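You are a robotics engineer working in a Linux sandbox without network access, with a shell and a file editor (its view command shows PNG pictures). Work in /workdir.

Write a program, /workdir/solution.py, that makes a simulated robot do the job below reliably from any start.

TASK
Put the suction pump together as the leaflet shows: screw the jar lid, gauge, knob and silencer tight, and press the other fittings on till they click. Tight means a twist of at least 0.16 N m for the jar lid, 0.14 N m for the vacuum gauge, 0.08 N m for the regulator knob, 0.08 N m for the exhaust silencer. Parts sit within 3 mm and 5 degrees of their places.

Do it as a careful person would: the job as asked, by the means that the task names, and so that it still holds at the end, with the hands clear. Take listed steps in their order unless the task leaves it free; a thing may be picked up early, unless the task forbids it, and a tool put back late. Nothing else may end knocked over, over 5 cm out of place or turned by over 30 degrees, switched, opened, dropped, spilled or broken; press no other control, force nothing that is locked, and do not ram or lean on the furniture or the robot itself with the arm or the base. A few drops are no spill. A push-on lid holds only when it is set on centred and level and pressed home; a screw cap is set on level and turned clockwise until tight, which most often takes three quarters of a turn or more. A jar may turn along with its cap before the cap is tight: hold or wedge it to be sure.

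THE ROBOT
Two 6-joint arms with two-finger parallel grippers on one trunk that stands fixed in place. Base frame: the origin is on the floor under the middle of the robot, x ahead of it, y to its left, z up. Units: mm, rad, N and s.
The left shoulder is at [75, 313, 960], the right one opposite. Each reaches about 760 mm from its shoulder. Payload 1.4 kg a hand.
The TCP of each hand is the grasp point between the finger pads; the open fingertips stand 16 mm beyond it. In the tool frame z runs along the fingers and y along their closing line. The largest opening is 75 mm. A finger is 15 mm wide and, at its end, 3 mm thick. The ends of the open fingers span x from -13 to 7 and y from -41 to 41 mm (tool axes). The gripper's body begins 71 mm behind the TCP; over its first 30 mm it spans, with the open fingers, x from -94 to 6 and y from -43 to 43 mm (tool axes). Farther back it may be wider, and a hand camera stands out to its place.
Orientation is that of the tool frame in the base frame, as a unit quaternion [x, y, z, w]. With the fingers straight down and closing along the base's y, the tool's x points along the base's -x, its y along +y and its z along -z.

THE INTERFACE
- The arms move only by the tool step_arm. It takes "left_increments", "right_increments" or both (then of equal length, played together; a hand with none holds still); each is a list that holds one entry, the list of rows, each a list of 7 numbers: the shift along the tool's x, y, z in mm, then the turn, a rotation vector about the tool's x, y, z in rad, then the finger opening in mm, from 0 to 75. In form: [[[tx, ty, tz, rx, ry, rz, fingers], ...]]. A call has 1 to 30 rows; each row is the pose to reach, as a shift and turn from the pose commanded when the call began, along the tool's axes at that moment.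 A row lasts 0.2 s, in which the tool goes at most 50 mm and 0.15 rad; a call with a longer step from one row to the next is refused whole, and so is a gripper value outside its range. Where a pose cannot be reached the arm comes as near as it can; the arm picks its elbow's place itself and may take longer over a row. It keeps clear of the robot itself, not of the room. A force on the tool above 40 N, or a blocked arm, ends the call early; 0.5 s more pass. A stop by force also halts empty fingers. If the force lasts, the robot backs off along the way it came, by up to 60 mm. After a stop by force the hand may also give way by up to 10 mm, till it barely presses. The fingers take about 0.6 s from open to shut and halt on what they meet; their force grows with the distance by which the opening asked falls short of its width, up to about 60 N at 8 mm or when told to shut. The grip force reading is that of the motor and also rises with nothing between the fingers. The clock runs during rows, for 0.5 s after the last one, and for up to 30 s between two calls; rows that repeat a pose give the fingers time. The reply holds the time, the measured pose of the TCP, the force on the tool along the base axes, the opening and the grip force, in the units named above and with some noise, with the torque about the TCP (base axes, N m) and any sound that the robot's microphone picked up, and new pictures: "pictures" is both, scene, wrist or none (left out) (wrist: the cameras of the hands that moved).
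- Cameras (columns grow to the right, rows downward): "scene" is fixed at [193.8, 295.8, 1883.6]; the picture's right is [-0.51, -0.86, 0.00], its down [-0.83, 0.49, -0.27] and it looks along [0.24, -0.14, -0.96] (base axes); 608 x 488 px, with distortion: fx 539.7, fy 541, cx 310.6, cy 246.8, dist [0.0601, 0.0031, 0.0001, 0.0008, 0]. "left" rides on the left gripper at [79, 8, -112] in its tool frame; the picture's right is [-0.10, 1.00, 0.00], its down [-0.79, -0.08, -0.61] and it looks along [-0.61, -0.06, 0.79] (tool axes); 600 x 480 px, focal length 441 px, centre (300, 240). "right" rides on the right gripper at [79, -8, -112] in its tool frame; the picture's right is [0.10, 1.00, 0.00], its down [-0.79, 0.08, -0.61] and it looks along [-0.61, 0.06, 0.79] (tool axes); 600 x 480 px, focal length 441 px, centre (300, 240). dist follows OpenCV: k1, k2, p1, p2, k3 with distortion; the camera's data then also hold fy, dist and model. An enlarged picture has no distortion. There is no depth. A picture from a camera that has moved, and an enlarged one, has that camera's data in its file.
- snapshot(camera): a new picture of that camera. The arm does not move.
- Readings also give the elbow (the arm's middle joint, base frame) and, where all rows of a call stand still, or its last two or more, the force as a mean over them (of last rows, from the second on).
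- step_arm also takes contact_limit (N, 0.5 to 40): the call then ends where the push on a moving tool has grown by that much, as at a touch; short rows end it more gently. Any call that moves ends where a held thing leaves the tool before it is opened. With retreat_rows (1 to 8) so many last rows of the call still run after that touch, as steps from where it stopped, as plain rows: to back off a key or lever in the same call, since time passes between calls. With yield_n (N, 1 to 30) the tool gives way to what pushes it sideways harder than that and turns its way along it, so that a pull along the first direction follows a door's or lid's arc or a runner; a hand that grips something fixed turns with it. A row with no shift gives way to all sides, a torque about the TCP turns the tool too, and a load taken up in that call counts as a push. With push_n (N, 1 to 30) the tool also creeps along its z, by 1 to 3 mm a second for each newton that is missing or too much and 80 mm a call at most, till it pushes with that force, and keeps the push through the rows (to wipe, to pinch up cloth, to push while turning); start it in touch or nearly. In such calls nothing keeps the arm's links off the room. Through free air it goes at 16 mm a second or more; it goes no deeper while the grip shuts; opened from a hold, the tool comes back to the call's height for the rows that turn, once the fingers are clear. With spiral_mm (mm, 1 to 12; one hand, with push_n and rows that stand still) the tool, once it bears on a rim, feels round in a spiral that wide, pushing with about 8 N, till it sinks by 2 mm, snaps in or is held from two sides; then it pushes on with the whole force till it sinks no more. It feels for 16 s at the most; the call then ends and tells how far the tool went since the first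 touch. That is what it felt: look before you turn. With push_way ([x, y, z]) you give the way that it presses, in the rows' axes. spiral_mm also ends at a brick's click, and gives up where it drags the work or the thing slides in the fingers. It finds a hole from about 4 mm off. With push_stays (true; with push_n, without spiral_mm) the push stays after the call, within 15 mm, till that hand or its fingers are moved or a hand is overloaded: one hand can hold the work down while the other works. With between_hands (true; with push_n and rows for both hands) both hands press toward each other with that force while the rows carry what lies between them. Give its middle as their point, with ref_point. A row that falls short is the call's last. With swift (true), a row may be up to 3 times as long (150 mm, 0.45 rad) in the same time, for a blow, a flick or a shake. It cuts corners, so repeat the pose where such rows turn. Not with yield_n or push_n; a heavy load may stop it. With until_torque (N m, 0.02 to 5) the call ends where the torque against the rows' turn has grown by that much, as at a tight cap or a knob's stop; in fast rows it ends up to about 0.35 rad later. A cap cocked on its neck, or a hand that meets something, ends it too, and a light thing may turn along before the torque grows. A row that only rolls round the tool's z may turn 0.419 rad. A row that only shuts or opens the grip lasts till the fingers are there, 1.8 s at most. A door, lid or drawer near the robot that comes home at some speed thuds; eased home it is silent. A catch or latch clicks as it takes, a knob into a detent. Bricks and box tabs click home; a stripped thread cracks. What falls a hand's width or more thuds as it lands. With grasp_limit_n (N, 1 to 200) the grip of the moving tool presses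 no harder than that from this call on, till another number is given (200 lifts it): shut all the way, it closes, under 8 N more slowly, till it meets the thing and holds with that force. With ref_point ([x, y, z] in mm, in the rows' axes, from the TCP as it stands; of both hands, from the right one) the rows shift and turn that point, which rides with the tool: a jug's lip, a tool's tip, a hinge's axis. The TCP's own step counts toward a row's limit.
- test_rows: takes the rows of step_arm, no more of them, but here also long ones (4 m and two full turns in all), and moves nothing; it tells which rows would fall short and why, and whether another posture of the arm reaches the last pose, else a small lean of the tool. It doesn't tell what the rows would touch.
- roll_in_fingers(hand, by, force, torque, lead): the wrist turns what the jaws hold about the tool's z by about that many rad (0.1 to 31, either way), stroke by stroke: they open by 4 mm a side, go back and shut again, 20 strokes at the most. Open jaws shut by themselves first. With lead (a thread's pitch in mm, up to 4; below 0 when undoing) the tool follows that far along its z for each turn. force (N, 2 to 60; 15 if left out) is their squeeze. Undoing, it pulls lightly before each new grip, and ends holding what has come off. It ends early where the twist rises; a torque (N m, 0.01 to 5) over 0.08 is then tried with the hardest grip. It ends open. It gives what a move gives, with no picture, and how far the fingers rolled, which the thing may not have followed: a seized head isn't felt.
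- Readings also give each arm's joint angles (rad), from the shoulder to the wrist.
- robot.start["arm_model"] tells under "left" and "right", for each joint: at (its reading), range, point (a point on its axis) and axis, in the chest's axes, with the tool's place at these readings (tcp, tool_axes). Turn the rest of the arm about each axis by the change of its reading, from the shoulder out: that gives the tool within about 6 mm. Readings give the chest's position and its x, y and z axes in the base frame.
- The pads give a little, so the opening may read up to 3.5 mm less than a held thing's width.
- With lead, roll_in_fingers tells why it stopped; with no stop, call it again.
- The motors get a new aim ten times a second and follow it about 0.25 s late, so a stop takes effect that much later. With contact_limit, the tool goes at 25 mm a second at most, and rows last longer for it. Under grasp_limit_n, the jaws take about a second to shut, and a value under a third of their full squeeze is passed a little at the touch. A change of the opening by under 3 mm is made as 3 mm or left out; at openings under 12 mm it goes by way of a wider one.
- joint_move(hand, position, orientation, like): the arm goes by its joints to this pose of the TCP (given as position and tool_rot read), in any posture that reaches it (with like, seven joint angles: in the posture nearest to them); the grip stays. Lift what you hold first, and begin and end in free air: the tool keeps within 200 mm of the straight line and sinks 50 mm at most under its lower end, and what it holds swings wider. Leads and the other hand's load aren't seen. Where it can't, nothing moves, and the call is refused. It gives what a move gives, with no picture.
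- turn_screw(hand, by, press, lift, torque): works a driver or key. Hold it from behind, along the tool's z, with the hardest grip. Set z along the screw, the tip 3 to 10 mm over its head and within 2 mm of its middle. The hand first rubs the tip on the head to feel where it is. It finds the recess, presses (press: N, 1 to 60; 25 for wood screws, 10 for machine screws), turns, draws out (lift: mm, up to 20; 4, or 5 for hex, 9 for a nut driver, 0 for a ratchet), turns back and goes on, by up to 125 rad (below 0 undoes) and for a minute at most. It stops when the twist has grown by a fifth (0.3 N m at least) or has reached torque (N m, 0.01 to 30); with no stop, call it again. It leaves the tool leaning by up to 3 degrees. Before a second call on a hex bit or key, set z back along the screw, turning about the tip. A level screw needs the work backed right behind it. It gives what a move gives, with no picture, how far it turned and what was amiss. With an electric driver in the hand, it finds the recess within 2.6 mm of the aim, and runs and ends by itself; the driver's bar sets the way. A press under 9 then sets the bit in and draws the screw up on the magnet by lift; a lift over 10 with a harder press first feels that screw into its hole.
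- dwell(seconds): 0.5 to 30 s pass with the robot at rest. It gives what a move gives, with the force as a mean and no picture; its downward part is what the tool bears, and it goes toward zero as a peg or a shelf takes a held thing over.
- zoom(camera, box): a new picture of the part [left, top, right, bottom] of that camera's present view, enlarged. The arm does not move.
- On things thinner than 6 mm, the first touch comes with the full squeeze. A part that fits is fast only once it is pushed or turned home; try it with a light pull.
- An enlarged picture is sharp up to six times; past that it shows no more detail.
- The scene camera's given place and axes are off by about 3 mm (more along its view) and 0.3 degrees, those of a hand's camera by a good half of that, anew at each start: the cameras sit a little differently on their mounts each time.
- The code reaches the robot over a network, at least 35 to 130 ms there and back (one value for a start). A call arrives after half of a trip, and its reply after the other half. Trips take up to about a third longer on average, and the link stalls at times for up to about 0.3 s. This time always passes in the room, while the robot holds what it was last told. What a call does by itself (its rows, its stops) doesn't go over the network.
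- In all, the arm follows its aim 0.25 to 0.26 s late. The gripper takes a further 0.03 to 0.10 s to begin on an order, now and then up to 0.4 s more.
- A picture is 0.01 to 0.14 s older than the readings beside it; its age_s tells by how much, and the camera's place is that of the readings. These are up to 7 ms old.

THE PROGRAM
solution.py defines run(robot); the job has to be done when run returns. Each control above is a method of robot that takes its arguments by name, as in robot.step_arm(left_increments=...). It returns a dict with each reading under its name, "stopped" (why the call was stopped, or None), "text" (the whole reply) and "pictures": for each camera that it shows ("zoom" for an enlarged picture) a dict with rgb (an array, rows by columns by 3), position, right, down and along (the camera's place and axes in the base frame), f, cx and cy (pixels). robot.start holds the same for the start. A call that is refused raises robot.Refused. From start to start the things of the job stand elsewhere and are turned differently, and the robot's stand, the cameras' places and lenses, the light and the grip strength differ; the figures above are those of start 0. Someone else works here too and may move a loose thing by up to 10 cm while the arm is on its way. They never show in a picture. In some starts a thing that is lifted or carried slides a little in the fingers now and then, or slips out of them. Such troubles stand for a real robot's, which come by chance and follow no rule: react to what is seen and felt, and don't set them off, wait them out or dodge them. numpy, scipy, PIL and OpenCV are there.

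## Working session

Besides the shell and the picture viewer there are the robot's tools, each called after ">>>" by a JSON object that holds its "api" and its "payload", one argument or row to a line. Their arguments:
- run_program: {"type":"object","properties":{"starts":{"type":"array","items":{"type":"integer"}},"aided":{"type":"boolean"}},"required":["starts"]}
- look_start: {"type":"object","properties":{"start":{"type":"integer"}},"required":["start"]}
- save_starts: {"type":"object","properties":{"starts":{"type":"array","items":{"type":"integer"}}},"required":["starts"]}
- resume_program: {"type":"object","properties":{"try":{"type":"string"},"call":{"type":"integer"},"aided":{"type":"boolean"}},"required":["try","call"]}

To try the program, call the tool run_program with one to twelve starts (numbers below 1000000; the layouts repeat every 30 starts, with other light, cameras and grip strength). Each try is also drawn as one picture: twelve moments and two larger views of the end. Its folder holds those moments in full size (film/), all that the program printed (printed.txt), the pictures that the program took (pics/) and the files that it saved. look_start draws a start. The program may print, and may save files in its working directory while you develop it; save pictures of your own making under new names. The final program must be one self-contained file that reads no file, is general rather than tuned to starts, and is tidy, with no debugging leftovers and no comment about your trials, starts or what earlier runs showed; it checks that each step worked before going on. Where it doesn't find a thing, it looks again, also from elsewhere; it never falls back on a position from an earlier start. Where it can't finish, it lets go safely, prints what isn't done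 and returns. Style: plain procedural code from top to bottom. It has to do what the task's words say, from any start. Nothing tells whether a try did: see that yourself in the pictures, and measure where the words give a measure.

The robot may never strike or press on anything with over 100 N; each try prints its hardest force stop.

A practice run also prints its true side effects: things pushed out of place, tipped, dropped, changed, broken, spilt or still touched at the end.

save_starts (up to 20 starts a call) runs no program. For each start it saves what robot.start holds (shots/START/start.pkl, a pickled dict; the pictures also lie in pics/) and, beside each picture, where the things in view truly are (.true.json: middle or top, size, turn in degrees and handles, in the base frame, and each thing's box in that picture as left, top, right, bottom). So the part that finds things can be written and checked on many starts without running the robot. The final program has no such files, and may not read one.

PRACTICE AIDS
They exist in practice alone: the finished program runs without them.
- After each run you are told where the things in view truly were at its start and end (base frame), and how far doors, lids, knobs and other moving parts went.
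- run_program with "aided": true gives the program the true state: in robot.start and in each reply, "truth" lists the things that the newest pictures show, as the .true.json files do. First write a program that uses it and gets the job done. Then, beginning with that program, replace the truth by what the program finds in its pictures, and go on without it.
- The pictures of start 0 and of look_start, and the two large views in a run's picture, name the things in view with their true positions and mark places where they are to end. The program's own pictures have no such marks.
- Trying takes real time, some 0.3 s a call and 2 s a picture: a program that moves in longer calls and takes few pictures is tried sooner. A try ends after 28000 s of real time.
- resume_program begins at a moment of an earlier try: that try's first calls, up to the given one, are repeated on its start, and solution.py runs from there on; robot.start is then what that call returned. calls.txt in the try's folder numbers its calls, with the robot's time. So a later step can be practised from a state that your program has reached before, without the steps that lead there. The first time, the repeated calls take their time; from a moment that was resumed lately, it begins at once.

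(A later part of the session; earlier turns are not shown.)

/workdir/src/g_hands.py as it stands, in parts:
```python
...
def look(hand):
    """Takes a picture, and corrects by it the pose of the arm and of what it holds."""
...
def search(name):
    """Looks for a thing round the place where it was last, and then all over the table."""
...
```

```bash
cd /workdir && cat dev/wrap.py && cat dev/q.sh && bash dev/q.sh 038 | cut -c1-220 | tail -75
```

```text
"""dev wrapper: exec after h.py. Proxy logs all calls; checkpoints; diagnostics."""
import json,copy,traceback
class Proxy:
    def __init__(s,robot): s.r=robot;s.start=robot.start;s.Refused=robot.Refused;s.n=0;s.log={};s.t=robot.start.get('t',0);s.real=0;s.last=robot.start;s.truth={t['name']:t for t in robot.start.get('truth',[])};s.fresh=set()
    def __getattr__(s,name):
        def call(**kw):
            t0=time.time();s.n+=1
            r=getattr(s.r,name)(**kw);s.real+=time.time()-t0;s.t=r.get('t',s.t)
            if 'truth' in r: s.fresh={t['name'] for t in r['truth']}
            for t in r.get('truth',[]): s.truth[t['name']]=t
            s.log[s.n]=(name,kw,dict(r))
            if name!='snapshot':
                s.last=r
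                x=[l[:110] for l in r['text'].splitlines() if 'torque grew' not in l and not l.startswith(('left_','right_','head ','chest','t:','stops so far','left joints','right joints'))]
                if x: say('TEXT',*x)
            return r
        return call
def say(*a): print('%4.0f #%d'%(world['robot'].t,world['robot'].n),*a,flush=True)
def state(): return copy.deepcopy(({k:v for k,v in world.items() if k not in('robot','views')},arms))
def checkpoint():
    R=world['robot'];pickle.dump((state(),R.n,R.truth),open(f'cp_{R.n}.pkl','wb'))
def restore(robot,path):
    (w,a),n,truth=pickle.load(open(path,'rb'));world.update(w);arms.update(a);world.setdefault('wall',pose_of('jar tray')[1,3]+290);world['robot']=robot;robot.n=n;robot.truth={**truth,**robot.truth}
LOOKS={};MOVES=[];NOW=[None]
def off_truth(n):
    tr=world['robot'].truth
    if n is None or LONG[n] not in world['robot'].fresh or n not in world['things']: return ''
    ref=min(LANDMARKS,key=lambda l:length(middle_of(l)-middle_of(n)))
    if LONG[ref] not in tr: return ''
    t=tr[LONG[n]];G=truth_pose(tr[LONG[ref]],ref);G[2,3]=TABLE_Z;T=G@inverse(pose_of(ref))@pose_of(n)
    return 'd%s tilt %.0f/%s'%((apply(T,SHAPES[n]['middle'])-t['centre']).round().astype(int),np.degrees(tilt(T)),t.get('tilt'))
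def wrap(name,after=None,before=None):
    f=globals()[name]
    def g(*a,**k):
        x=before(*a,**k) if before else None
        r=f(*a,**k)
        if after: after(r,x,*a,**k)
        return r
    globals()[name]=g
SUP={}
wrap('fit',lambda r,x,*a,**k:SUP.update(r))
def _looked(view,before,hand):
    n=world['robot'].n;m=held_by(hand)
    LOOKS[n]=({**view,'image':view['image'].astype(np.float16)},before,state(),NOW[0],copy.deepcopy(world['robot'].truth))
    say('look',hand[0],'pump %.2f/%d'%SUP['pump'],*(['held %.2f/%d'%SUP[m]] if m else []),off_truth(NOW[0]),'e%d'%(1e3*np.abs(view['error']).max()))
wrap('look',_looked,lambda *a:state())
def _drove(r,x,hand,commands,*_,**o):
    a=arms[hand];MOVES.append(dict(n=world['robot'].n,hand=hand,q0=x[0],c0=x[1],q=a['q'].copy(),c=a['command'].copy(),push=a['push'].copy(),rows=len(commands),by=sys._getframe(2).f_code.co_name))
wrap('drive',_drove,lambda hand,*a,**k:(arms[hand]['q'].copy(),arms[hand]['command'].copy()))
def _miss(hand,goal,point,weights):
    o=pose(None,apply(inverse(goal),point));return difference(goal@o,tool_pose(arms[hand])@o)
wrap('trim',lambda r,x,*a:say('trim',x[0][:3].round(1),'->',_miss(*a)[:3].round(1),'%.1fdeg'%np.degrees(length(_miss(*a)[3:5])),world['robot'].n-x[1]),lambda *a:(_miss(*a),world['robot'].n))
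COUNT={}
def _adv(name):
    COUNT[name]=COUNT.get(name,0)+1;COUNT.setdefault(name+'t',world['robot'].t);checkpoint()
    assert COUNT[name]<14 and world['robot'].t-COUNT[name+'t']<400,'abort'
    NOW[0]=name;say('==',name,parent_of(name) if name in world['things'] else 'MISSING')
wrap('advance',None,_adv)
_assemble=assemble
def assemble(name):
    try: _assemble(name)
    except AssertionError:
        print('x: ABORTED')
        if parent_of(name) in HANDS: attempt(name,lay_aside,parent_of(name),name)
wrap('tow_pump',lambda r,x:say('TEXT towed',middle_of('pump').round(),world['robot'].truth.get('pump unit',{}).get('centre')),lambda:(checkpoint(),NOW.__setitem__(0,'pump')))
wrap('choose_grasp',lambda r,x,n,*a:say('grasp',r[0],r[1][0],round(np.degrees(LEANS[r[1][1]])),r[1][2],r[2]))
wrap('shows_on_seat',lambda r,x,n,v:print('   seat',n,'%.2f'%SUP[n][0],'' if r else 'NO',off_truth(n)))
wrap('plan_strokes',lambda r,x,n:say('strokes',r[0],round(np.degrees(LEANS[r[1][1]])),round(np.degrees(r[2]))))
wrap('take',lambda r,x,h,n,i:say('took',arms[h]['opening'],x),lambda h,n,i:'%.2f/%d '%SUP[n]+off_truth(n))
wrap('lead_in',lambda r,x,h,n,*a:say('lead_in',r,offset_of(n).round(1),'F',arms[h]['force'].round()))
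wrap('bear',lambda r,x,h,f,*a:say('bear',int(f),offset_of(NOW[0]).round(1) if held_by(h) else '','%.1fdeg'%np.degrees(tilt(pose_of(NOW[0]))) if held_by(h) else '','F',arms[h]['force'].round()))
wrap('turn',lambda r,x,h,n,T,an,*a,**k:k.get('swift') or say('turn',r,'%.0f/%.0f'%(np.degrees(-heading(tool_pose(arms[h])@inverse(T)))%360,np.degrees(an[-1])),'Mz',world['robot'].last[h+'_moment'][2],'grip',world['robot'].last[h+'_grip_force']))
def _surveyed(r,x):
    tr=world['robot'].truth
    say('survey',[n for n in PARTS if n not in world['things']],[(n,np.r_[versus(tr,n)].round().tolist()) for n in PARTS if tr and n in world['things'] and LONG[n] in tr and (length(versus(tr,n)[0])>5 or abs(versus(tr,n)[1])>4 or abs(versus(tr,n)[2])>6)])
wrap('survey',_surveyed)
def _found(r,x,name,views):
    if True:
        R=world['robot'];pickle.dump((name,[{**v,'image':v['image'].astype(np.float16)} for v in views],x,R.truth),open(f'find_{R.n}.pkl','wb'))
        t=R.truth.get(LONG[name],{});say('found',r,len(views),off_truth(name),t.get('centre'),t.get('tilt'))
wrap('find_again',_found,lambda *a,**k:state())
def dropping(names):
    """practice only: open the fingers part of the way to the seat"""
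    f=put_on;left=set(names);rng=np.random.default_rng(1)
    def g(hand,name,seat):
        if name not in left: return f(hand,name,seat)
        left.remove(name);a=true_joints(hand);way=np.array([a]+route(hand,joints_at(hand,tool_over(name,seat,JOBS[name]['entry']+22))))
        way=np.vstack([np.linspace(u,v,10) for u,v in zip(way,way[1:])]);way=way[1:2+int(rng.uniform(0.1,0.75)*len(way))]
        drive(hand,commands_along(hand,way,38,0));set_grip(hand,min(arms[hand]['opening']+25,75));lose(name);raise Setback('TEST DROP')
    globals()['put_on']=g
def dump():
    pickle.dump(LOOKS,open('looks.pkl','wb'));pickle.dump((MOVES,world['robot'].log),open('log.pkl','wb'))
_run=run
def dev_run(robot,body=None):
    robot=Proxy(robot);sys.stdout=open('o.txt','w');t0=time.time()
    try: (body or _run)(robot)
    except Exception: print('\n'.join(l for l in traceback.format_exc().splitlines() if l.strip(' ~^') and '<string>' not in l)[-500:])
    say('end; real %.0f in calls %.0f'%(time.time()-t0,robot.real));dump();sys.stdout.flush()
def resume(path,names):
    def body(robot):
        restore(robot,glob.glob('/workdir/runs/%s*/cp_%s.pkl'%tuple(path.split(':')))[0])
        for name in names: assemble(name)
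    return lambda robot:dev_run(robot,body)
run=dev_run
# q.sh RUN: only the lines with something unusual
cd /workdir; python dev/s.py $@ | cut -c1-900 | sed 's/ seat 0\.[0-9]* d\[[ 012-]*\] tilt 0\/[0123]$//; s/ <stopped in row[^>]*left the tool[^>]*> ![^!]*!/ SLIP/g; s/ 20N <snap> 2[0-9]N\| <snap> 20N\| <snap>\| 20N 2[78]N$\| 19N$//; s/ 20N 25N 30N 34N 38N/ 38N/g' | grep -v '^[0-9]*s #[0-9]* [a-z]*:\( [lr][0-9/-]*\(([a-z ]*)\)\?\( [LR]#[0-9]*\)*\)* in[-0-9]*\( st:[lr0-9/-]* T\(5[3-6]\|7[0-4]\|21[3-8]\)[0-9] T[0-9]*\)\?$'
## 038_start32 170 #80 survey [] []
170s #80 jar: l0/10 L#85 !TEST DROP! SEARCH#87 {False 4 [539, 170, 792] 76} {False 32 [539, 170, 792] 76} SEARCH#154 {False 28 [539, 170, 792] 76}
444s #212 silencer: r3/90(hand over) R#218 L#226 !TEST DROP! SEARCH#229 {False 4 [511, -68, 856] 90} {False 32 [511, -68, 856] 90} SEARCH#297 {False 28 [511, -68, 856] 90}
742s #355 knob: r0/30 R#364 !TEST DROP! SEARCH#366 {True 4 d[-1 -1 0] tilt 0/0 [418, -374, 758] 0} r0/10 R#383 in8 st:r/10/180 T2174 T2177
1012s #455 gauge: r0/10 R#460 <thud> !TEST DROP! SEARCH#462 {True 4 d[1 1 0] tilt 54/54 [510, -243, 762] 54} r0/-22 R#476 in3 st:r/10/180 T723 T726
1160s #516 filter: r0/-33 R#522 <thud> !TEST DROP! SEARCH#524 {False 4 [596, -110, 759] 133} {False 32 [596, -110, 759] 133} SEARCH#591 {False 28 [596, -110, 759] 133}
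1399s #649 holster: l0/20 L#654 !TEST DROP! SEARCH#656 {True 4 d[-1 -2 0] tilt 90/90 [622, 280, 752] 90} l3/90(hand over) L#673 R#681 in2
1506s #697 pipe: r2/110(hand over) R#703 SLIP SEARCH#706 {True 4 d[-3 0 1] tilt 96/97 [465, -352, 752] 97} r3/90(hand over) R#723 L#733 !TEST DROP! SEARCH#736 {True 4 d[ -5 58 -53] tilt 96/92 [493, 102, 801] 92} !no gras
1987s #942 wand: r0/55 R#950 <thud, thud> !TEST DROP! SEARCH#952 {True 4 d[0 0 0] tilt 80/80 [586, 66, 763] 80} !no grasp suits it! SEARCH#961 {True 4 d[0 0 0] tilt 80/80 [586, 66, 763] 80} !no grasp suits it! SEARCH#969
2146s #1002 handle: r2/-70(hand over) R#1012 L#1021 !TEST DROP! SEARCH#1024 {False 4 [217, 37, 772] 180} {True 32 d[0 1 1] tilt 179/180 [217, 37, 772] 180} r3/180(hand over) R#1097 L#1106 in6
Not fitted: jar, cage, ball, gasket, lid, silencer, elbow, filter, pipe, wand
2412 #1123 end; real 2699 in calls 2257
## 038_start39 172 #80 survey [] [] <towed [533.  -3. 802.] [541.0, -6.0, 799.0]> <towed [488. -13. 802.] [497.0, -19.0, 799.0]> !something is in the hand's way!
478s #226 jar: l0/40 L#231 <thud> !TEST DROP! SEARCH#233 {True 4 d[1 0 0] tilt 89/90 [727, 343, 768] 90} l2/130(hand over) L#250 R#259 in1
600s #273 cage: l0/48 L#281 !TEST DROP! SEARCH#283 {False 4 [547, -93, 870] 53} {False 32 [547, -93, 870] 53} SEARCH#351 {False 28 [547, -93, 870] 53}
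865s #409 lid: l0/48 L#416 <thud> !TEST DROP! SEARCH#418 {True 4 d[0 0 0] tilt 0/0 [577, 318, 764] 0} l0/48 L#431 MISS[ 13.3 -14.2 30.4] in7 st:r/30/120 T534 T538
1068s #492 silencer: r0/75(set down) !the silencer doesn't show where it was! {True 4 d[0 1 0] tilt 90/90 [520, -206, 757] 90} r4/-150(hand over) R#508 L#518 <thud> !TEST DROP! SEARCH#522 {True 4 d[-1 0 0] tilt 90/90 [48
1276s #581 knob: r0/30 !the knob doesn't show where it was! {True 4 d[ 0 -2 0] tilt 0/0 [350, -277, 758] 0} r0/30 R#599 <thud> !TEST DROP! SEARCH#601 {True 4 d[-1 0 1] tilt 73/73 [417, -175, 757] 73} r0/-90(hand over) !s
1584s #720 gauge: r0/40 !the gauge doesn't show where it was! {True 4 d[ 0 -2 1] tilt 0/0 [531, -299, 759] 0} r0/40 !something is in the hand's way! r0/40 !something is in the hand's way! r0/40 !something is in the hand'
1785s #802 elbow: r5/63(hand over) R#811 L#821 <thud> !TEST DROP! SEARCH#833 {True 4 d[ 1 1 -1] tilt 90/90 [591, -140, 746] 90} r3/-70(set down) R#850 L#862 in9
1962s #881 filter: r0/30 !the filter doesn't show where it was! {False 4 [489, -265, 763] 45} {True 32 d[ 0 -1 0] tilt 44/45 [489, -265, 763] 45} r0/40 R#957 <thud> !TEST DROP! SEARCH#959 {False 4 [402, -52, 762] 90} {Fa
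2405s #1097 holster: l0/48 !it has shifted! l0/55 L#1106 <thud> !TEST DROP! SEARCH#1108 {False 4 [476, -197, 760] 96} {False 32 [476, -197, 760] 96} SEARCH#1176 {True 28 d[-1 1 0] tilt 96/96 [476, -197, 760] 96} r0/-50 !
2767s #1279 pipe: r2/-33(hand over) !the pipe doesn't show where it was! {True 4 d[ 0 -1 0] tilt 3/3 [381, -392, 766] 3} r2/-22(hand over) R#1298 L#1307 <thud> !TEST DROP! SEARCH#1310 {False 4 [373, -11, 765] 31} {True 3
3126s #1448 handle: r3/-22(hand over) !the handle doesn't show where it was! {True 4 d[ 1 1 -2] tilt 3/3 [523, -402, 775] 3} r3/-22(hand over) R#1466 L#1476 <thud> !TEST DROP! SEARCH#1479 {True 4 d[-1 -1 -6] tilt 92/90 [
Not fitted: cage, ball, gasket, knob, gauge, filter, holster, pipe, wand
3324 #1532 end; real 3728 in calls 3055
```

```bash
cd /workdir && grep -n "#6[0-9][0-9] \|#7[0-4][0-9] \|^knob\|^gauge\|^x:" runs/038_start39/o.txt | cut -c1-200 | head -120; sed -n 1,25p runs/038_start39/o.txt | cut -c1-200
```

```text
137:knob: the knob doesn't show where it was
146:1324 #601 TEXT heard: thud
147:knob: TEST DROP
148:1324 #601 == knob MISSING
149:1342 #610 found True 4 d[-1  0  1] tilt 73/73 [417.0, -175.0, 757.0] 73
150:1342 #610 == knob None
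151:1342 #610 grasp right 0 -90 4 hand over
152:1352 #612 look r pump 0.63/212 d[0 0 1] tilt 73/73 e4
153:knob: something is in the hand's way
154:1358 #614 == knob None
155:1358 #614 grasp left 0 -33 6 None
156:1369 #617 look l pump 0.54/303 d[-2 -1  1] tilt 73/73 e1
157:1376 #622 trim [ 0.1  4.1 -3.4] -> [-1.2  3.4 -2.2] 1.4deg 4
158:1382 #623 took 27.8 0.23/115 d[-2  0  1] tilt 73/73
159:1384 #624 == knob left
160:1391 #626 look l pump 0.54/307 held 0.00/65 d[111 222 133] tilt 0/90 e1
161:1394 #628 look l pump 0.55/235 held 0.00/80 d[110 223 117] tilt 0/90 e4
162:1398 #632 trim [ 0.8  1.2 -0.7] -> [ 0.   0.4 -0.7] 0.7deg 4
163:1400 #633 lead_in True [ 0.2 -0.6  6.8] F [ 0. -0.  2.]
164:1402 #634 turn False 15/15 Mz 0.06 grip 41.9
165:1409 #638 look l pump 0.55/229 held 0.01/40 d[113 226 121] tilt 1/90 e3
166:1414 #642 trim [-1.8 -1.8 -4.3] -> [ 0.  -0.2 -2.2] 1.2deg 4
167:1416 #643 lead_in True [1.2 0.6 8.3] F [ 1. -0.  1.]
168:1420 #646 turn False 15/15 Mz 0.06 grip 0.1
169:1426 #650 look l pump 0.55/219 held 0.00/36 d[111 226 117] tilt 0/90 e2
170:1431 #654 trim [-0.3 -3.1 -1. ] -> [-0.5 -0.3  1.4] 0.7deg 4
171:1433 #655 lead_in True [ 0.1 -0.5  7. ] F [0. 0. 2.]
172:1437 #658 turn False 15/15 Mz 0.02 grip 0.0
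173:1443 #662 look l pump 0.55/218 held 0.00/33 d[111 226 117] tilt 0/90 e2
174:1447 #665 trim [ 0.7 -0.3 -0.8] -> [-0.3 -0.5 -0.7] 0.7deg 3
175:1449 #666 lead_in True [0.8 1.7 7.8] F [-0.  1.  2.]
176:1453 #669 turn False 15/15 Mz 0.0 grip 0.1
177:1460 #673 look l pump 0.56/222 held 0.00/42 d[112 225 119] tilt 0/90 e1
178:1462 #675 trim [-2.5 -1.2 -2.7] -> [-0.4 -0.4 -0.5] 0.7deg 2
179:1464 #676 lead_in True [-1.   0.3  6.7] F [1. 1. 1.]
180:1468 #679 turn False 15/15 Mz 0.1 grip 0.1
181:knob: it doesn't go in
182:1472 #681 == knob MISSING
183:1488 #689 found True 4 d[ 1  0 -1] tilt 82/90 [404.0, -183.0, 758.0] 90
184:1488 #689 == knob None
185:1488 #689 grasp left 0 -33 5 None
186:1498 #691 look l pump 0.55/384 d[-1  0 -1] tilt 82/90 e2
187:knob: the knob doesn't show where it was
188:1498 #691 == knob None
189:1523 #700 found True 4 d[-1 -1  1] tilt 90/90 [404.0, -183.0, 758.0] 90
190:1523 #700 == knob None
191:1523 #700 grasp right 0 -90 5 hand over
192:1535 #702 look r pump 0.70/131 d[-3 -1  1] tilt 90/90 e3
193:1538 #704 trim [-3.3  2.6 -0.5] -> [-0.6 -0.2 -0.5] 0.2deg 1
194:1540 #705 took 26.9 0.24/108 d[ 1 -1  1] tilt 90/90
195:1542 #706 == knob right
196:1547 #708 look r pump 0.69/357 held 0.66/93 d[0 1 1] tilt 42/43 e13
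197:1553 #710 look l pump 0.69/219 d[ 0 -1  1] tilt 42/43 e2
198:1560 #715 trim [ 6.3  0.4 -4.8] -> [ 3.7  2.4 -3.1] 0.8deg 4
199:knob: the fingers closed to 0 mm, which isn't its width
200:x: ABORTED
201:1584 #718 TEXT right hand out of reach, approached as far as the arm can: row 17 (row 17: the arm would meet the other arm; s
202:knob: row 1 steps farther than a row can; nothing moved
203:1584 #720 == gauge None
204:1584 #720 grasp right 0 40 23 None
205:1596 #723 look r pump 0.00/0 held 0.05/194 d[15 35  0] tilt 0/0 e3
206:gauge: the gauge doesn't show where it was
207:1599 #724 == gauge None
208:1613 #732 found True 4 d[ 0 -2  1] tilt 0/0 [531.0, -299.0, 759.0] 0
209:1613 #732 == gauge None
210:1613 #732 grasp right 0 40 19 None
211:1626 #734 look r pump 0.00/0 held 0.01/114 d[-4  0  1] tilt 0/0 e5
212:gauge: something is in the hand's way
213:1631 #736 == gauge None
214:1631 #736 grasp right 0 40 19 None
215:1634 #738 look r pump 0.00/0 held 0.01/134 d[-1  6  1] tilt 0/0 e2
216:gauge: something is in the hand's way
217:1639 #740 == gauge None
218:1639 #740 grasp right 0 40 19 None
219:1642 #742 look r pump 0.00/0 held 0.01/117 d[0 5 1] tilt 0/0 e1
220:gauge: something is in the hand's way
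221:1647 #744 == gauge None
222:1647 #744 grasp right 0 40 19 None
223:1650 #746 look r pump 0.00/0 held 0.01/125 d[1 3 0] tilt 0/0 e2
227:gauge: the fingers closed to 58 mm, which isn't its width
231:gauge: the gauge doesn't show where it was
241:gauge: TEST DROP
251:x: ABORTED
316:x: ABORTED
367:x: ABORTED
427:x: ABORTED
 172 #80 survey [] []
 198 #82 look l pump 0.60/134 d[0 0 3] tilt 0/0 e3
 201 #84 trim [ 1.7  1.7 -0. ] -> [-0.  -0.3 -0.5] 0.5deg 1
 202 #85 took 18.4 0.60/134 d[0 0 3] tilt 0/0
 208 #87 bear 0   F [ 4. -2. -3.]
 305 #147 TEXT towed [533.  -3. 802.] [541.0, -6.0, 799.0]
 332 #149 look l pump 0.75/221 d[0 0 3] tilt 0/0 e4
 336 #152 trim [ 1.9  2.7 -3.1] -> [ 0.6 -0.2 -0.3] 0.5deg 2
 337 #153 took 18.9 0.75/221 d[0 0 3] tilt 0/0
 343 #155 bear 0   F [ 3. -1. -3.]
 363 #163 TEXT towed [488. -13. 802.] [497.0, -19.0, 799.0]
 382 #166 look l pump 0.68/262 d[0 0 3] tilt 0/0 e7
pump: something is in the hand's way
 478 #226 == jar None
 478 #226 grasp left 0 40 0 None
 496 #228 look l pump 0.00/0 d[-2 -1  1] tilt 1/0 e2
 498 #229 trim [-0.2 -0.7 -0.5] -> [-0.2 -0.7 -0.5] 0.0deg 0
 500 #230 took 55.9 0.46/437 d[-4  0  2] tilt 1/0
 502 #231 == jar left
 507 #233 TEXT heard: thud
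jar: TEST DROP
 507 #233 == jar MISSING
 520 #241 found True 4 d[1 0 0] tilt 89/90 [727.0, 343.0, 768.0] 90
 520 #241 == jar None
 520 #241 grasp left 2 130 18 hand over
```

```bash
cd /workdir && cat dev/h.py | head -120; python - <<'E'
import pickle
M,L=pickle.load(open('/workdir/runs/038_start39/log.pkl','rb'))
for n in range(611,650):
    name,kw,r=L[n]
    print(n,name,{k:v for k,v in kw.items() if 'incr' not in k and k not in('position','like','orientation')},r.get('left_opening'),r.get('left_grip_force'),r.get('stopped'))
E
```

```text
"""dev harness: exec all src files into the caller's namespace"""
import glob,pickle,sys,time,os
for _f in sorted(glob.glob('/workdir/src/*.py')): exec(compile(open(_f).read(),_f,'exec'))
np.set_printoptions(precision=2,suppress=True,linewidth=200)
from PIL import Image
LONG={'pump':'pump unit','jar':'collection jar','cage':'float cage','ball':'float ball','gasket':'jar gasket','holster':'wand holster','wand':'suction wand','lid':'jar lid','elbow':'patient elbow','filter':'bacteria filter','pipe':'link pipe','gauge':'vacuum gauge','knob':'regulator knob','silencer':'exhaust silencer','handle':'carrying handle','jar tray':'jar tray','fittings tray':'fittings tray','leaflet':'suction pump leaflet'}
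CN='BARE TEAL CREAM DARK BLUE BRASS WHITE GREY GLASS RED ORANGE YELLOW GREEN PURPLE SKY BRONZE STEEL BLACK PAPER'.split()
def hcat(ims):
    h=max(i.shape[0] for i in ims)
    return np.hstack([np.pad(i,((0,h-i.shape[0]),(0,3),(0,0))) for i in ims])
def vcat(ims):
    h=max(i.shape[1] for i in ims)
    return np.vstack([np.pad(i,((0,3),(0,h-i.shape[1]),(0,0))) for i in ims])
def grid(ims,cols): return vcat([hcat(ims[i:i+cols]) for i in range(0,len(ims),cols)])
def show(im,name='/workdir/v/a.png'): Image.fromarray(im).save(name)
def drawn(view,names=None,scale=1,box=None,fingers=False,spacing=3):
    im=np.clip(255*(np.maximum(view['image'],0)/170)**0.75,0,255).astype(np.uint8)
    o=np.zeros(2)
    if box is not None:
        cx,cy,r=box;o=np.rint([cx-r,cy-r]);r=int(r)
        im=cv2.warpAffine(im,np.array([[1,0,-o[0]],[0,1,-o[1]]],float),(2*r,2*r))
    im=cv2.resize(im,None,fx=scale,fy=scale,interpolation=cv2.INTER_CUBIC)
    C=inverse(camera_pose(view))
    ls=[outline(view,SHAPES[n],C@pose_of(n,view),solids_in(view,[n]),spacing) for n in (world['things'] if names is None else names) if n in world['things']]
    if fingers: ls.append(outline(view,view['fingers'],inverse(mount(view['hand'])),[],4,False))
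    for l in ls:
        for u in ((l['uv']-o+0.5)*scale).astype(int):
            if 0<=u[0]<im.shape[1]-1 and 0<=u[1]<im.shape[0]-1:
                im[u[1],u[0]]=(255,0,255)
                if scale>1.9: im[u[1]:u[1]+2,u[0]:u[0]+2]=(255,0,255)
    return im
def crop(view,name,size=300,names=None,pad=1.15):
    P=apply(inverse(camera_pose(view))@pose_of(name,view),SHAPES[name]['middle']);u=project(view,P);r=int(np.clip(pad*SHAPES[name]['radius']*view['f']/max(P[2],30),25,300))
    return drawn(view,[name] if names is None else names,size/2/r,(u[0],u[1],r))
def truth_pose(t,name):
    R=rot_z(np.radians(t['yaw']));p=np.array(t['centre'])-R@SHAPES[name]['middle'];p[2]=t['foot_top_z'][0]
    return pose(R,p)
def blank():
    world.clear();world['things']={};world['wall']=900
    for h in HANDS: arms[h]=dict(hand=h,calibration=np.zeros(len(CALIBRATION_SPREAD)),gain=np.ones(3,np.float32),error=np.zeros(6),lag=np.zeros(6),levers=np.zeros(6),q=np.array([-.7,-.15,1.9,1.4,1.57,0]),opening=75)
def load009(st):
    truth,out=pickle.load(open(f'/workdir/runs/009_start{st}/z.pkl','rb'))
    blank();views=[]
    for h,T,r in out:
        q=np.delete(r[h+'_joint angles'],2);a=arms[h]
        a['lag']=np.clip(a['lag']+(q-a['q'])/.003,-1,1);a['q']=q;a['levers']=weight_levers(h,q);a['opening']=r[h+'_opening']
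        views.append(make_view(h,r['pictures'][h]))
    for h in HANDS: balance_colours(h,[v for v in views if v['hand']==h])
    return truth,views
def load011(st):
    truth,out=pickle.load(open(f'/workdir/runs/011_start{st}/z.pkl','rb'))
    blank();views=[]
    for h,T,r,n,z in out:
        q=np.delete(r[h+'_joint angles'],2);a=arms[h]
        a['lag']=np.clip(a['lag']+(q-a['q'])/.003,-1,1);a['q']=q;a['levers']=weight_levers(h,q);a['opening']=r[h+'_opening']
        views.append(make_view(h,r['pictures'][h]));views[-1].update(target=n,zoom=z,opening=a['opening'],cam={k:v for k,v in r['pictures'][h].items() if k!='rgb'})
    for h in HANDS: balance_colours(h,[v for v in views if v['hand']==h])
    return truth,views
def report(views):
    for h in HANDS:
        c=arms[h]['calibration'];k=np.array([1,1,1,1e3,1e3,1e3])
        print('   ',(c[OFFSET]*1e3).round(),(c[PLAY]*1e3).round(1),(c[MOUNT]*k).round(1),(c[ROOT]*k).round()[:5],(c[SAG][1:5]*1e3).round(),'err',(np.std([v['error'] for v in views if v['hand']==h],0)*1e3).round(1))
def zoomed(v):
    z=v['zoom'];s=z['f']/v['f'];c=np.array([z['cx'],z['cy']])-.5;h,w=z['rgb'].shape[:2]
    M=np.array([[s,0,c[0]-s*v['c'][0]],[0,s,c[1]-s*v['c'][1]]])
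    return {**v,'f':z['f'],'c':c,'error':v['error'].copy(),'image':cv2.GaussianBlur(z['rgb'].astype(np.float32),(0,0),0.7)*arms[v['hand']]['gain'],'clear':cv2.warpAffine(v['clear'].astype(np.uint8),M,(w,h))>0}

def loadcal(st,tag='cal'):
    truth,views=load011(st) if st in (0,2,6,10) else load009(st)
    w,a,errs=pickle.load(open(f'/workdir/dev/{tag}{st}.pkl','rb'));world.update(w);arms.update(a)
    for v,e in zip(views,errs): v['error']=e
    return truth,views
def savecal(st,views,tag='cal'): pickle.dump((world,arms,[v['error'] for v in views]),open(f'/workdir/dev/{tag}{st}.pkl','wb'))
STARTS=(0,2,6,10,1,3,4,5,7,8,9,11,13,15,18)
ORDER=('ball','gasket','lid','knob','wand','silencer','elbow','pipe','jar','holster','cage','filter','gauge','handle')
def versus(truth,n):
    t=truth[LONG[n]];tray='jar tray' if t['centre'][1]>100 else 'fittings tray';G=truth_pose(truth[tray],tray)@inverse(pose_of(tray))
    T=G@pose_of(n);d=apply(T,SHAPES[n]['middle'])-t['centre']
    return d,np.degrees(tilt(T))-t.get('tilt',0),np.degrees(wrapped(heading(T)-np.radians(t['yaw']),KINDS[n]['period'])) if KINDS[n]['period'] else 0
def loadraw(st):
    f=sorted(glob.glob(f'/workdir/runs/01[45]_start{st}/z.pkl')+glob.glob(f'/workdir/data/scan{st}.pkl'))[-1]
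    truth,raw=pickle.load(open(f,'rb'));blank();views=[];world.update({'unseen top':900,'random':np.random.default_rng(0),'heard':''})
    for h,a,p in raw:
        arms[h].update(a);arms[h]['opening']=float(a['opening']);views.append(make_view(h,p))
    for h in HANDS: balance_colours(h,[v for v in views if v['hand']==h]);arms[h].update(q=PARKED.copy(),grip=75)
    return truth,views
RAWS=(0,1,2,3,4,7,8,9,11,13)
def loadworld(st,tag):
    truth,views=loadraw(st)
    w,a,errs=pickle.load(open(f'/workdir/dev/{tag}{st}.pkl','rb'));world.update(w);arms.update(a)
    for v,e in zip(views,errs): v['error']=e
    return truth,views
def loadrun(run,last=80,first=0):
    """views of a run's snapshots, rebuilt from its log (and pics in older runs)"""
    import json
    d=glob.glob(f'/workdir/runs/{run}*')[0];M,log=pickle.load(open(d+'/log.pkl','rb'));blank();views=[];truth={}
    world.update({'unseen top':900,'random':np.random.default_rng(0),'heard':'','fitted':[]})
    js={f:json.load(open(f)) for f in sorted(glob.glob(d+'/pics/*t.json'))}
    for n,(name,kw,r) in log.items():
        if n>last: break
        for t in r.get('truth',[]): truth[t['name']]=t
        if name!='snapshot': take_in(r)
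        elif n>=first:
            h=kw['camera'];p=(forward(h,arms[h]['q'])@CAMERA_MOUNT[h])[:3,3]
            if 'pictures' in r: pic=r['pictures'][h]
            else:
                f=min(js,key=lambda f:length(js[f]['position']-p))
                if length(js[f]['position']-p)>8: continue
                pic={**js[f],'rgb':np.array(Image.open(f[:-4]+'png'))[...,:3]}
            views.append(make_view(h,pic));views[-1]['n']=n
    for h in HANDS: balance_colours(h,[v for v in views if v['hand']==h]);arms[h].update(q=PARKED.copy(),grip=75)
    return truth,views
def at_call(run,first,last):
    """state of the last checkpoint up to call first, and the views taken in calls first..last"""
    d=glob.glob(f'/workdir/runs/{run}*')[0];M,log=pickle.load(open(d+'/log.pkl','rb'))
    k=max(n for n in (int(f.split('cp_')[1][:-4]) for f in glob.glob(d+'/cp_*.pkl')) if n<=first)
    (w,a),_,truth=pickle.load(open(f'{d}/cp_{k}.pkl','rb'));world.clear();world.update(w);arms.update(a);views=[]
    for n in range(k+1,last+1):
        name,kw,r=log[n]
        for t in r.get('truth',[]): truth[t['name']]=t
611 step_arm {} 45.5 0.1 None
612 snapshot {'camera': 'right'} None None None
613 step_arm {} 45.5 0.0 None
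614 step_arm {} 45.5 0.1 None
615 step_arm {} 45.5 0.0 None
616 step_arm {} 53.6 0.1 None
617 snapshot {'camera': 'left'} None None None
618 step_arm {} 53.6 0.1 None
619 step_arm {} 53.6 0.1 None
620 step_arm {} 53.6 0.5 None
621 step_arm {} 53.6 0.3 None
622 step_arm {} 53.6 0.0 None
623 step_arm {'grasp_limit_n': 30} 27.8 30.5 None
624 step_arm {} 0.0 41.5 None
625 step_arm {} 0.0 41.3 None
626 snapshot {'camera': 'left'} None None None
627 step_arm {} 0.0 41.7 None
628 snapshot {'camera': 'left'} None None None
629 step_arm {} 0.0 41.3 None
630 step_arm {} 0.0 42.3 None
631 step_arm {} 0.0 41.5 None
632 step_arm {} 0.0 41.5 None
633 step_arm {} 0.0 41.7 None
634 step_arm {'until_torque': 0.3} 0.0 41.9 None
635 step_arm {} 0.0 41.7 None
636 step_arm {} 0.0 41.6 None
637 step_arm {} 0.0 41.4 None
638 snapshot {'camera': 'left'} None None None
639 step_arm {} 0.0 41.3 None
640 step_arm {} 0.0 41.5 None
641 step_arm {} 0.0 41.3 None
642 step_arm {} 0.0 41.6 None
643 step_arm {} 0.0 41.8 None
644 step_arm {'grasp_limit_n': 200} 8.1 0.1 None
645 step_arm {'grasp_limit_n': 30} 0.0 0.2 None
646 step_arm {'until_torque': 0.3} 0.0 0.1 None
647 step_arm {} 0.0 0.1 None
648 step_arm {} 0.0 0.1 None
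649 step_arm {} 0.0 0.1 None
```

```bash
cd /workdir && cat dev/lk.py dev/fb.py; python dev/lk.py 038_start39 617 626 628 638
```

```text
"""lk.py RUN i j k: draw looks (call numbers); suffix c = crop round the current part"""
exec(open('/workdir/dev/h.py').read())
L=pickle.load(open(glob.glob(f'/workdir/runs/{sys.argv[1]}*/looks.pkl')[0],'rb'));ims=[]
ids=sys.argv[2:]
for i in ids:
    v,b,(w,a),n,tr=L[int(i.rstrip('cr'))];world.clear();world.update(w);arms.update(a);v['image']=v['image'].astype(np.float32)
    ims.append(crop(v,n,400,list(w['things']),1.8) if i[-1]=='c' else crop(v,n,400,[],1.8) if i[-1]=='r' else drawn(v,scale=1 if len(ids)<3 else 0.7))
if os.path.exists('/workdir/v/a.png'): os.remove('/workdir/v/a.png')
show(grid(ims,3))
"""fb.py [-j k] RUN..|RUN:n..: replays saved searches with the present code"""
exec(open('/workdir/dev/h.py').read())
def load_find(f):
    name,views,(w,a),tr=pickle.load(open(f,'rb'));world.clear();world.update(w);arms.update(a)
    for v in views: v['image']=v['image'].astype(np.float32)
    t=tr.get(LONG[name]);ref=min((l for l in LANDMARKS if LONG[l] in tr),key=lambda l:length(middle_of(l)-t['centre']))
    G=truth_pose(tr[LONG[ref]],ref);G[2,3]=TABLE_Z
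    return name,views,apply(pose_of(ref)@inverse(G),np.array(t['centre'])),t.get('tilt',0)
def files(args): return sum([sorted(glob.glob('/workdir/runs/%s*/find_%s.pkl'%tuple((a+':*').split(':')[:2]))) for a in args],[])
if __name__=='__main__':
    A=sys.argv[1:];fs=files(A[2:])[int(A[1])::2] if A[0]=='-j' else files(A);ok=0;t0=time.time()
    for f in fs:
        name,views,c,tl=load_find(f);seen=len(best_views(views,c,99));r=find_again(name,views)
        good=r and length(middle_of(name)-c)<6 and (name=='ball' or abs(np.degrees(tilt(pose_of(name)))-tl)<10);ok+=good
        if not good: print(f.split('/')[3]+':'+f.split('_')[-1][:-4],name,'%d/%d'%(seen,len(views)),c.round().astype(int),tl,'WRONG %.0fmm %.0f'%(length(middle_of(name)-c),np.degrees(tilt(pose_of(name)))) if r else 'none',flush=True)
    print(ok,'of',len(fs),'%.0f s'%(time.time()-t0))
```

```bash
cd /workdir && cat dev/ed.py && python - <<'E'
import glob,re,collections
D=collections.defaultdict(list)
for f in sorted(glob.glob('/workdir/runs/03[4-8]*/o.txt')):
    now=None
    for l in open(f):
        m=re.search(r'== (\w+)',l)
        if m: now=m[1]
        m=re.search(r'#(\d+) look.*held ([\d.]+)/(\d+)',l)
        if m: D[now].append((float(m[2]),int(m[3]),f.split('/')[3][1:3]+'_'+f.split('/')[3][-2:]+':'+m[1]))
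for k,v in D.items(): print(k,len(v),'median %.2f'%sorted(v)[len(v)//2][0],sorted(v)[:7])
E
```

```text
"""tiny edit helper: with F('d') as f: f.sub(a,b); f.fn('name',text)"""
import glob,re
class F:
    def __init__(s,k): s.p=glob.glob(f'/workdir/src/{k}_*.py')[0] if '/' not in k else k;s.s=open(s.p).read()
    def __enter__(s): return s
    def __exit__(s,t,*a):
        if t is None: open(s.p,'w').write(s.s)
    def sub(s,a,b,n=1):
        assert s.s.count(a)==n,(s.s.count(a),a);s.s=s.s.replace(a,b)
    def fn(s,name,text):
        m=re.search(r'^def %s\(.*?(?=\n\n\n|\n*\Z)'%name,s.s,re.S|re.M);assert m,name
        s.s=s.s[:m.start()]+text.strip('\n')+s.s[m.end():] if text else s.s[:m.start()]+s.s[m.end():].lstrip('\n')
jar 19 median 0.40 [(0.24, 439, '38_39:262'), (0.26, 462, '38_39:264'), (0.31, 384, '37_36:110'), (0.33, 360, '37_36:108'), (0.36, 169, '38_39:252'), (0.37, 481, '36_33:111'), (0.39, 473, '36_33:109')]
cage 16 median 0.41 [(0.18, 364, '37_36:142'), (0.28, 357, '37_36:140'), (0.3, 118, '35_41:120'), (0.32, 239, '36_37:112'), (0.35, 317, '36_37:114'), (0.39, 320, '36_33:135'), (0.4, 356, '37_31:110')]
ball 16 median 0.37 [(0.18, 26, '37_38:128'), (0.21, 27, '35_41:145'), (0.22, 25, '37_35:126'), (0.25, 22, '36_37:138'), (0.27, 27, '37_35:124'), (0.29, 24, '37_36:168'), (0.33, 26, '35_34:144')]
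gasket 16 median 0.46 [(0.34, 262, '37_35:140'), (0.38, 247, '36_37:155'), (0.41, 230, '37_36:184'), (0.41, 249, '36_33:176'), (0.41, 279, '35_34:159'), (0.42, 280, '37_38:143'), (0.42, 293, '35_41:160')]
lid 19 median 0.39 [(0.1, 377, '38_39:443'), (0.12, 378, '38_39:435'), (0.13, 396, '38_39:433'), (0.22, 243, '37_36:213'), (0.3, 272, '37_31:174'), (0.31, 258, '37_36:211'), (0.32, 274, '37_31:172')]
silencer 25 median 0.60 [(0.35, 145, '38_32:220'), (0.4, 117, '36_33:242'), (0.42, 169, '37_31:234'), (0.42, 180, '37_35:210'), (0.45, 114, '36_33:244'), (0.5, 162, '35_41:228'), (0.51, 113, '35_34:241')]
knob 25 median 0.21 [(0.0, 33, '38_39:662'), (0.0, 36, '38_39:650'), (0.0, 42, '38_39:673'), (0.0, 65, '38_39:626'), (0.0, 80, '38_39:628'), (0.01, 40, '38_39:638'), (0.13, 116, '38_32:385')]
gauge 35 median 0.36 [(0.01, 73, '38_39:798'), (0.01, 114, '38_39:734'), (0.01, 117, '38_39:742'), (0.01, 125, '38_39:746'), (0.01, 127, '38_39:790'), (0.01, 133, '38_39:762'), (0.01, 134, '38_39:738')]
elbow 45 median 0.63 [(0.01, 68, '38_39:852'), (0.01, 127, '38_39:843'), (0.02, 72, '38_39:804'), (0.31, 108, '38_39:865'), (0.33, 111, '38_39:867'), (0.48, 60, '36_37:516'), (0.52, 44, '36_33:422')]
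filter 19 median 0.46 [(0.01, 83, '38_39:953'), (0.01, 145, '38_39:884'), (0.15, 270, '38_39:1093'), (0.35, 287, '36_37:694'), (0.4, 285, '37_36:482'), (0.42, 280, '36_37:696'), (0.44, 294, '37_35:636')]
holster 32 median 0.56 [(0.01, 126, '38_39:1247'), (0.01, 144, '38_39:1236'), (0.14, 138, '38_32:675'), (0.25, 148, '38_39:1271'), (0.26, 69, '36_33:493'), (0.28, 109, '36_33:491'), (0.37, 179, '37_35:659')]
pipe 31 median 0.61 [(0.17, 242, '38_39:1444'), (0.19, 310, '38_39:1410'), (0.26, 183, '38_39:1422'), (0.39, 132, '38_39:1436'), (0.41, 150, '38_39:1424'), (0.46, 137, '37_31:631'), (0.48, 142, '37_31:633')]
wand 17 median 0.46 [(0.3, 69, '35_41:571'), (0.32, 69, '35_41:569'), (0.36, 178, '37_35:729'), (0.38, 177, '37_35:727'), (0.39, 178, '37_38:489'), (0.39, 180, '37_38:491'), (0.39, 182, '37_36:570')]
handle 31 median 0.51 [(0.13, 209, '38_39:1468'), (0.17, 295, '38_32:1111'), (0.18, 268, '38_32:1109'), (0.2, 198, '38_32:1014'), (0.21, 154, '38_39:1520'), (0.24, 155, '38_39:1518'), (0.26, 200, '37_35:764')]
```

```bash
cd /workdir && sed -n 1,216p src/b_shapes.py | cut -c1-170 | sed -n 95,216p; cat src/b2_colours.py
```

```text
            drum(16, 0, 45, *HOLSTER_SOCKET[:2]), drum(10.7, 90, 116, *FILTER_PORT[:2]), drum(4, 90, 114.5, *KNOB_STUD[:2]),
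            drum(6, 90, 114.5, *GAUGE_STUD[:2]), drum(5, 90, 114.5, *SILENCER_STUD[:2])]
    return shape(lofts, bulk + [drum(9.2, 90, 119, *at[:2]) for at in HANDLE_SOCKETS])


def tray_shape(sockets, pegs):
    lofts = [slab(130, 150, 12.8, [(None, 0), (0.2, 0), (0, 11.7), (3.7, 11.7), (4, 6), (4.5, 5), (5.5, 4.3), (7, 4), (None, 4)],
                  TEAL)]
    lofts += [socket(r, r - 2.4, r - 2.8, h, TEAL, (x, y, 4)) for x, y, r, h in sockets]
    lofts += [peg(r, h, TEAL, (x, y, 4)) for x, y, r, h in pegs]
    bulk = [block(130, 150, -20, 4, corner=12)] + [drum(r, 0, 4 + h, x, y) for x, y, r, h in sockets + pegs]
    bulk += [block(2, 150, 0, 12, s * 128, 0) for s in (-1, 1)] + [block(130, 2, 0, 12, 0, s * 148) for s in (-1, 1)]
    return shape(lofts, bulk)


def pipe_shape(bend=9.5, tube=5.9):
    stations = [(0, -41.5, 20)]
    for side, angles in ((-1, np.linspace(0, np.pi / 2, 6)), (1, np.linspace(np.pi / 2, np.pi, 6))):
        stations += [(a, side * (41.5 - bend) - bend * np.cos(a), 47.2 - tube - bend + bend * np.sin(a)) for a in angles]
    stations.append((np.pi, 41.5, 20))
    lofts = [loft([apply(pose(rot_y(a), (x, 0, z)), circle(tube, 16)) for a, x, z in stations], SKY)]
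    for x, r, bore, colour in ((-41.5, 7.7, 4.2, BLUE), (41.5, 9, 5.7, WHITE)):
        lofts.append(lathe([(0, 14), (bore, 14), (bore, 2.5), (r - 1, 0), (r, 0), (r, 17), (tube + 0.3, 20), (0, 20)],
                           colour, (x, 0, 0)))
    return shape(lofts, [block(45, 6, 36, 48, corner=6), drum(7.7, 0, 19, -41.5), drum(9.2, 0, 19, 41.5),
                         drum(6, 0, 41, -41.5), drum(6, 0, 41, 41.5)])


def handle_shape():
    lofts = [slab(50.9, 8.7, 3, [(None, 51), (3, 51), (0.9, 51.9), (0, 54), (0, 62), (0.9, 64.1), (3, 65), (None, 65)], DARK)]
    lofts += [lathe([(0, 0), (4.3, 0), (5.4, 1.8), (5.4, 15.7), (7.9, 15.7), (7.9, 51)], DARK, (x, 0, 0)) for x in (-42, 42)]
    bulk = [block(51, 9, 51, 65, corner=3)] + [drum(r, low, 55, x) for x in (-42, 42) for r, low in ((5.5, 0), (8, 15))]
    return shape(lofts, bulk)


SHAPES = {
    "pump": pump_shape(),
    "jar tray": tray_shape([(85, 90, 16, 20), (85, -5, 8, 4)], [(0, -5, 19, 10), (0, -5, 12, 18), (60.3, -95, 3.2, 12)]),
    "fittings tray": tray_shape([(-87, 100, 9.5, 15.5), (-3, 100, 9.5, 15.5), (85, 100, 7.3, 39.5), (-85, 5, 10.4, 14)],
                                [(-70.3, -100, 3.2, 14), (12.9, -100, 4.3, 14)]),
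    "leaflet": shape([slab(210, 2, 0, [(None, 0), (0, 0), (0, 318), (None, 318)], WHITE, (0, -94, 2), rot_x(-0.61))],
                     [block(210, 97 - 0.35 * z, z, z + 53, 0, 0.35 * z) for z in range(0, 265, 53)]),
    "jar": shape([slab(28, 28, 0, [(None, 0), (0, 0), (0, 84), (None, 84)], GLASS),
                  lathe([(20.5, 84), (24, 84), (24, 99.3), (22, 99.3), (20.5, 98), (20.5, 84)], GLASS)],
                 [block(28, 28, 0, 84), drum(24, 70, 100)]),
    "cage": shape([lathe([(0, 0), (11, 0), (12, 1.5), (12, 30), (17, 30), (19.5, 33), (19.5, 36), (24, 36), (24, 38), (12, 38),
                          (11.9, 48), (10.5, 48), (9, 45), (9, 3), (0, 3)], WHITE)],
                  [drum(12, 0, 48), drum(19.5, 30, 38), drum(24, 36, 38)]),
    "ball": shape([lathe([(7.9 * np.sin(a), 8 - 7.9 * np.cos(a)) for a in np.linspace(0, np.pi, 13)], RED)], [drum(8, 1, 15)]),
    "gasket": shape([lathe([(14, 0), (23.8, 0), (23.8, 5), (14, 5), (14, 0), (23.8, 0)], ORANGE)], [drum(24, 0, 5)]),
    "lid": shape([lathe([(0, 22), (24.5, 22), (24.5, 2.5), (27, 0), (29, 0), (29, 24), (27.4, 26.3), (0, 26.3)], BLUE),
                  peg(4, 13.3, WHITE, (0, 0, 26.3)), peg(4, 13.3, WHITE, (0, -20.3, 26.3))],
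                 [drum(29, 0, 26), drum(4, 20, 40), drum(4, 20, 40, 0, -20)]),
    "silencer": shape([lathe([(0, 11), (5.2, 11), (5.2, 2.5), (8, 0), (10.5, 0), (10.5, 11.7), (11, 11.7), (12.5, 13.5), (12.5, 36),
                              (9.6, 40), (0, 40)], [STEEL] * 5 + [BRONZE] * 5)], [drum(10.5, 0, 20), drum(12.5, 13, 40)]),
    "knob": shape([lathe([(0, 11), (4.2, 11), (4.2, 2.5), (7, 0), (9.7, 0), (9.7, 12), (12, 12), (14, 14), (14, 25.2), (12, 28),
                          (0, 28)], GREEN)], [drum(10, 0, 20), drum(14, 12, 28)]),
    "gauge": shape([lathe([(0, 11), (6.3, 11), (6.3, 2.5), (9, 0), (11.4, 0), (11.4, 12), (19, 12), (21.8, 14.5), (21.8, 28.6),
                           (20.7, 30), (19.6, 30), (0, 30)], [BRASS] * 5 + [CASE] * 5 + [WHITE])],
                   [drum(11.4, 0, 20), drum(22, 13, 30)]),
    "elbow": shape([lathe([(0, 14), (4.2, 14), (4.2, 2.5), (6.3, 0), (7, 0), (7, 23.5), (5.3, 26), (0, 26)], YELLOW),
                    lathe([(4.5, 4), (4.5, 12), (3, 20), (0, 20)], YELLOW, (0, 0, 19), rot_x(np.pi / 2))],
                   [drum(7, 0, 26), block(4.5, 10, 14.5, 23.5, 0, -10)]),
    "filter": shape([lathe([(0, 0), (4.7, 0), (5.9, 1.8), (5.9, 12), (22, 16.5), (22, 19.5), (22, 23.7), (22, 26.5), (7, 32),
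                            (5.4, 32), (5.4, 44), (4.2, 46), (0, 46)], [WHITE] * 5 + [GREEN] + [WHITE] * 6)],
                    [drum(5.9, 0, 46), drum(14, 14, 29.5), drum(22, 16.5, 26.5)]),
    "holster": shape([lathe([(0, 0), (10.5, 0), (11.8, 1.5), (11.8, 85), (11, 85), (8.5, 82.5), (8.5, 4), (0, 4)], GREY)],
                     [drum(12, 0, 85)]),
    "pipe": pipe_shape(),
    "wand": shape([lathe([(0, 0), (2.5, 0), (3.3, 2), (3.3, 62), (7.4, 72), (7.4, 120), (3.9, 124), (2.8, 138), (0, 138)], PURPLE)],
                  [drum(3.5, 0, 138), drum(7.5, 67, 122)]),
    "handle": handle_shape(),
}
TRAYS = ("jar tray", "fittings tray")
LANDMARKS = ("pump",) + TRAYS
PARTS = ("jar", "cage", "ball", "gasket", "lid", "silencer", "knob", "gauge", "elbow", "filter", "holster", "pipe", "wand",
         "handle")


def kind(colours, fold, proof, leans=()):
    """A thing's telling colours, its symmetry about its axis (0 if round), how much outline proves it, and how it may lie."""
    rests = [np.eye(3)] + [rot_about(np.radians((*lean, 0))) for lean in leans]
    return {"colours": np.atleast_1d(colours), "period": 2 * np.pi / fold if fold else 0, "rests": rests, "proof": proof}


KINDS = {
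    "pump": kind(CREAM, 1, 0.4),
    "jar tray": kind(TEAL, 2, 0.2),
    "fittings tray": kind(TEAL, 2, 0.2),
    "jar": kind(GLASS, 4, 0.3, ((90, 0),)),
    "cage": kind(WHITE, 0, 0.36, ((71, 0), (138, 0), (180, 0))),
    "ball": kind(RED, 0, 0.25),
    "gasket": kind(ORANGE, 0, 0.25),
    "lid": kind(BLUE, 1, 0.3, ((90, 0), (-152, 0), (0, 152), (0, -152))),
    "silencer": kind(BRONZE, 0, 0.25, ((90, 0), (180, 0))),
    "knob": kind(GREEN, 0, 0.3, ((73, 0), (90, 0), (180, 0))),
    "gauge": kind((WHITE, BRASS), 0, 0.28, ((54, 0), (90, 0), (180, 0))),
    "elbow": kind(YELLOW, 1, 0.3, ((18, 88), (18, -88), (180, 0))),
    "filter": kind(WHITE, 0, 0.27, ((45, 0), (132, 0))),
    "holster": kind(GREY, 0, 0.36, ((90, 0),)),
    "pipe": kind(SKY, 1, 0.32, ((96, 0), (-96, 0))),
    "wand": kind(PURPLE, 0, 0.3, ((90, 0),)),
    "handle": kind(DARK, 2, 0.32, ((88, 0), (180, 0))),
}

# Sections of a finger from root to tip: place along the tool's z, front and back along its x, inner and outer face.
FINGER = ((-61, 7.4, -100, 3, 24), (-49, 7.4, -100, 3, 21.5), (-39, 7.4, -68, 2.5, 16.6), (-17.3, 7.9, -35, 0.7, 6.85),
          (11.7, 6.7, -9, -0.1, 1.95), (14.0, 6.7, -4.5, -0.1, 0.9))
CAMERA_MOUNT = {hand: pose(rot_z(SIDE[hand] * 0.0975) @ rot_y(-0.6585) @ rot_z(np.pi / 2), (78, SIDE[hand] * 7.6, -112))
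                for hand in HANDS}


def hand_shape(opening):
    lofts = [slab(52, 80, 0, [(None, -88), (0, -88), (0, -71), (None, -71)], BLACK, (-44, 0, 0))]
    for s in (-1, 1):
        rings = []
        for z, front, back, inner, outer in FINGER:
            low, high = sorted((s * (opening / 2 + inner), s * (opening / 2 + outer)))
            rings.append([(front, high, z), (back, high, z), (back, low, z), (front, low, z)])
        lofts.append(loft([[np.mean(rings[0], 0)] * 4] + rings + [[np.mean(rings[-1], 0)] * 4], BLACK))
        lofts.append(slab(26, 32, 0, [(None, -72), (0, -72), (0, -62), (None, -62)], BLACK, (-44 + s * 25, s * (opening / 2 - 6), 0)))
    return shape(lofts, [])

# For each colour class, in logarithms: red over green, blue over green and brightness, then the spreads of these.
COLOURS = np.array([
    (-0.005, 0.000, 4.45, 0.008, 0.007, 0.28),  # bare
    (-0.310, 0.040, 4.15, 0.050, 0.012, 0.30),  # teal
    (0.030, -0.052, 4.50, 0.015, 0.014, 0.35),  # cream
    (-0.020, 0.030, 3.45, 0.025, 0.025, 0.30),  # dark
    (-0.390, 0.420, 3.85, 0.125, 0.075, 0.40),  # blue
    (0.240, -0.750, 4.05, 0.040, 0.170, 0.40),  # brass
    (0.023, 0.006, 4.65, 0.010, 0.008, 0.38),  # white
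    (-0.055, 0.050, 4.00, 0.025, 0.011, 0.28),  # grey
    (-0.070, 0.058, 4.38, 0.035, 0.011, 0.17),  # glass
    (0.920, -0.080, 3.90, 0.160, 0.040, 0.30),  # red
    (0.570, -0.510, 4.10, 0.080, 0.080, 0.28),  # orange
    (0.170, -0.850, 4.13, 0.050, 0.220, 0.40),  # yellow
    (-0.570, -0.360, 3.80, 0.110, 0.075, 0.36),  # green
    (0.130, 0.400, 4.05, 0.065, 0.060, 0.28),  # purple
    (-0.180, 0.110, 4.42, 0.030, 0.018, 0.32),  # sky
    (0.300, -0.700, 4.00, 0.060, 0.170, 0.35),  # bronze
    (-0.020, 0.020, 4.30, 0.050, 0.030, 0.50),  # steel
    (-0.010, 0.010, 3.40, 0.025, 0.020, 0.27),  # black
    (-0.120, 0.025, 3.65, 0.080, 0.022, 0.35),  # case
])
```

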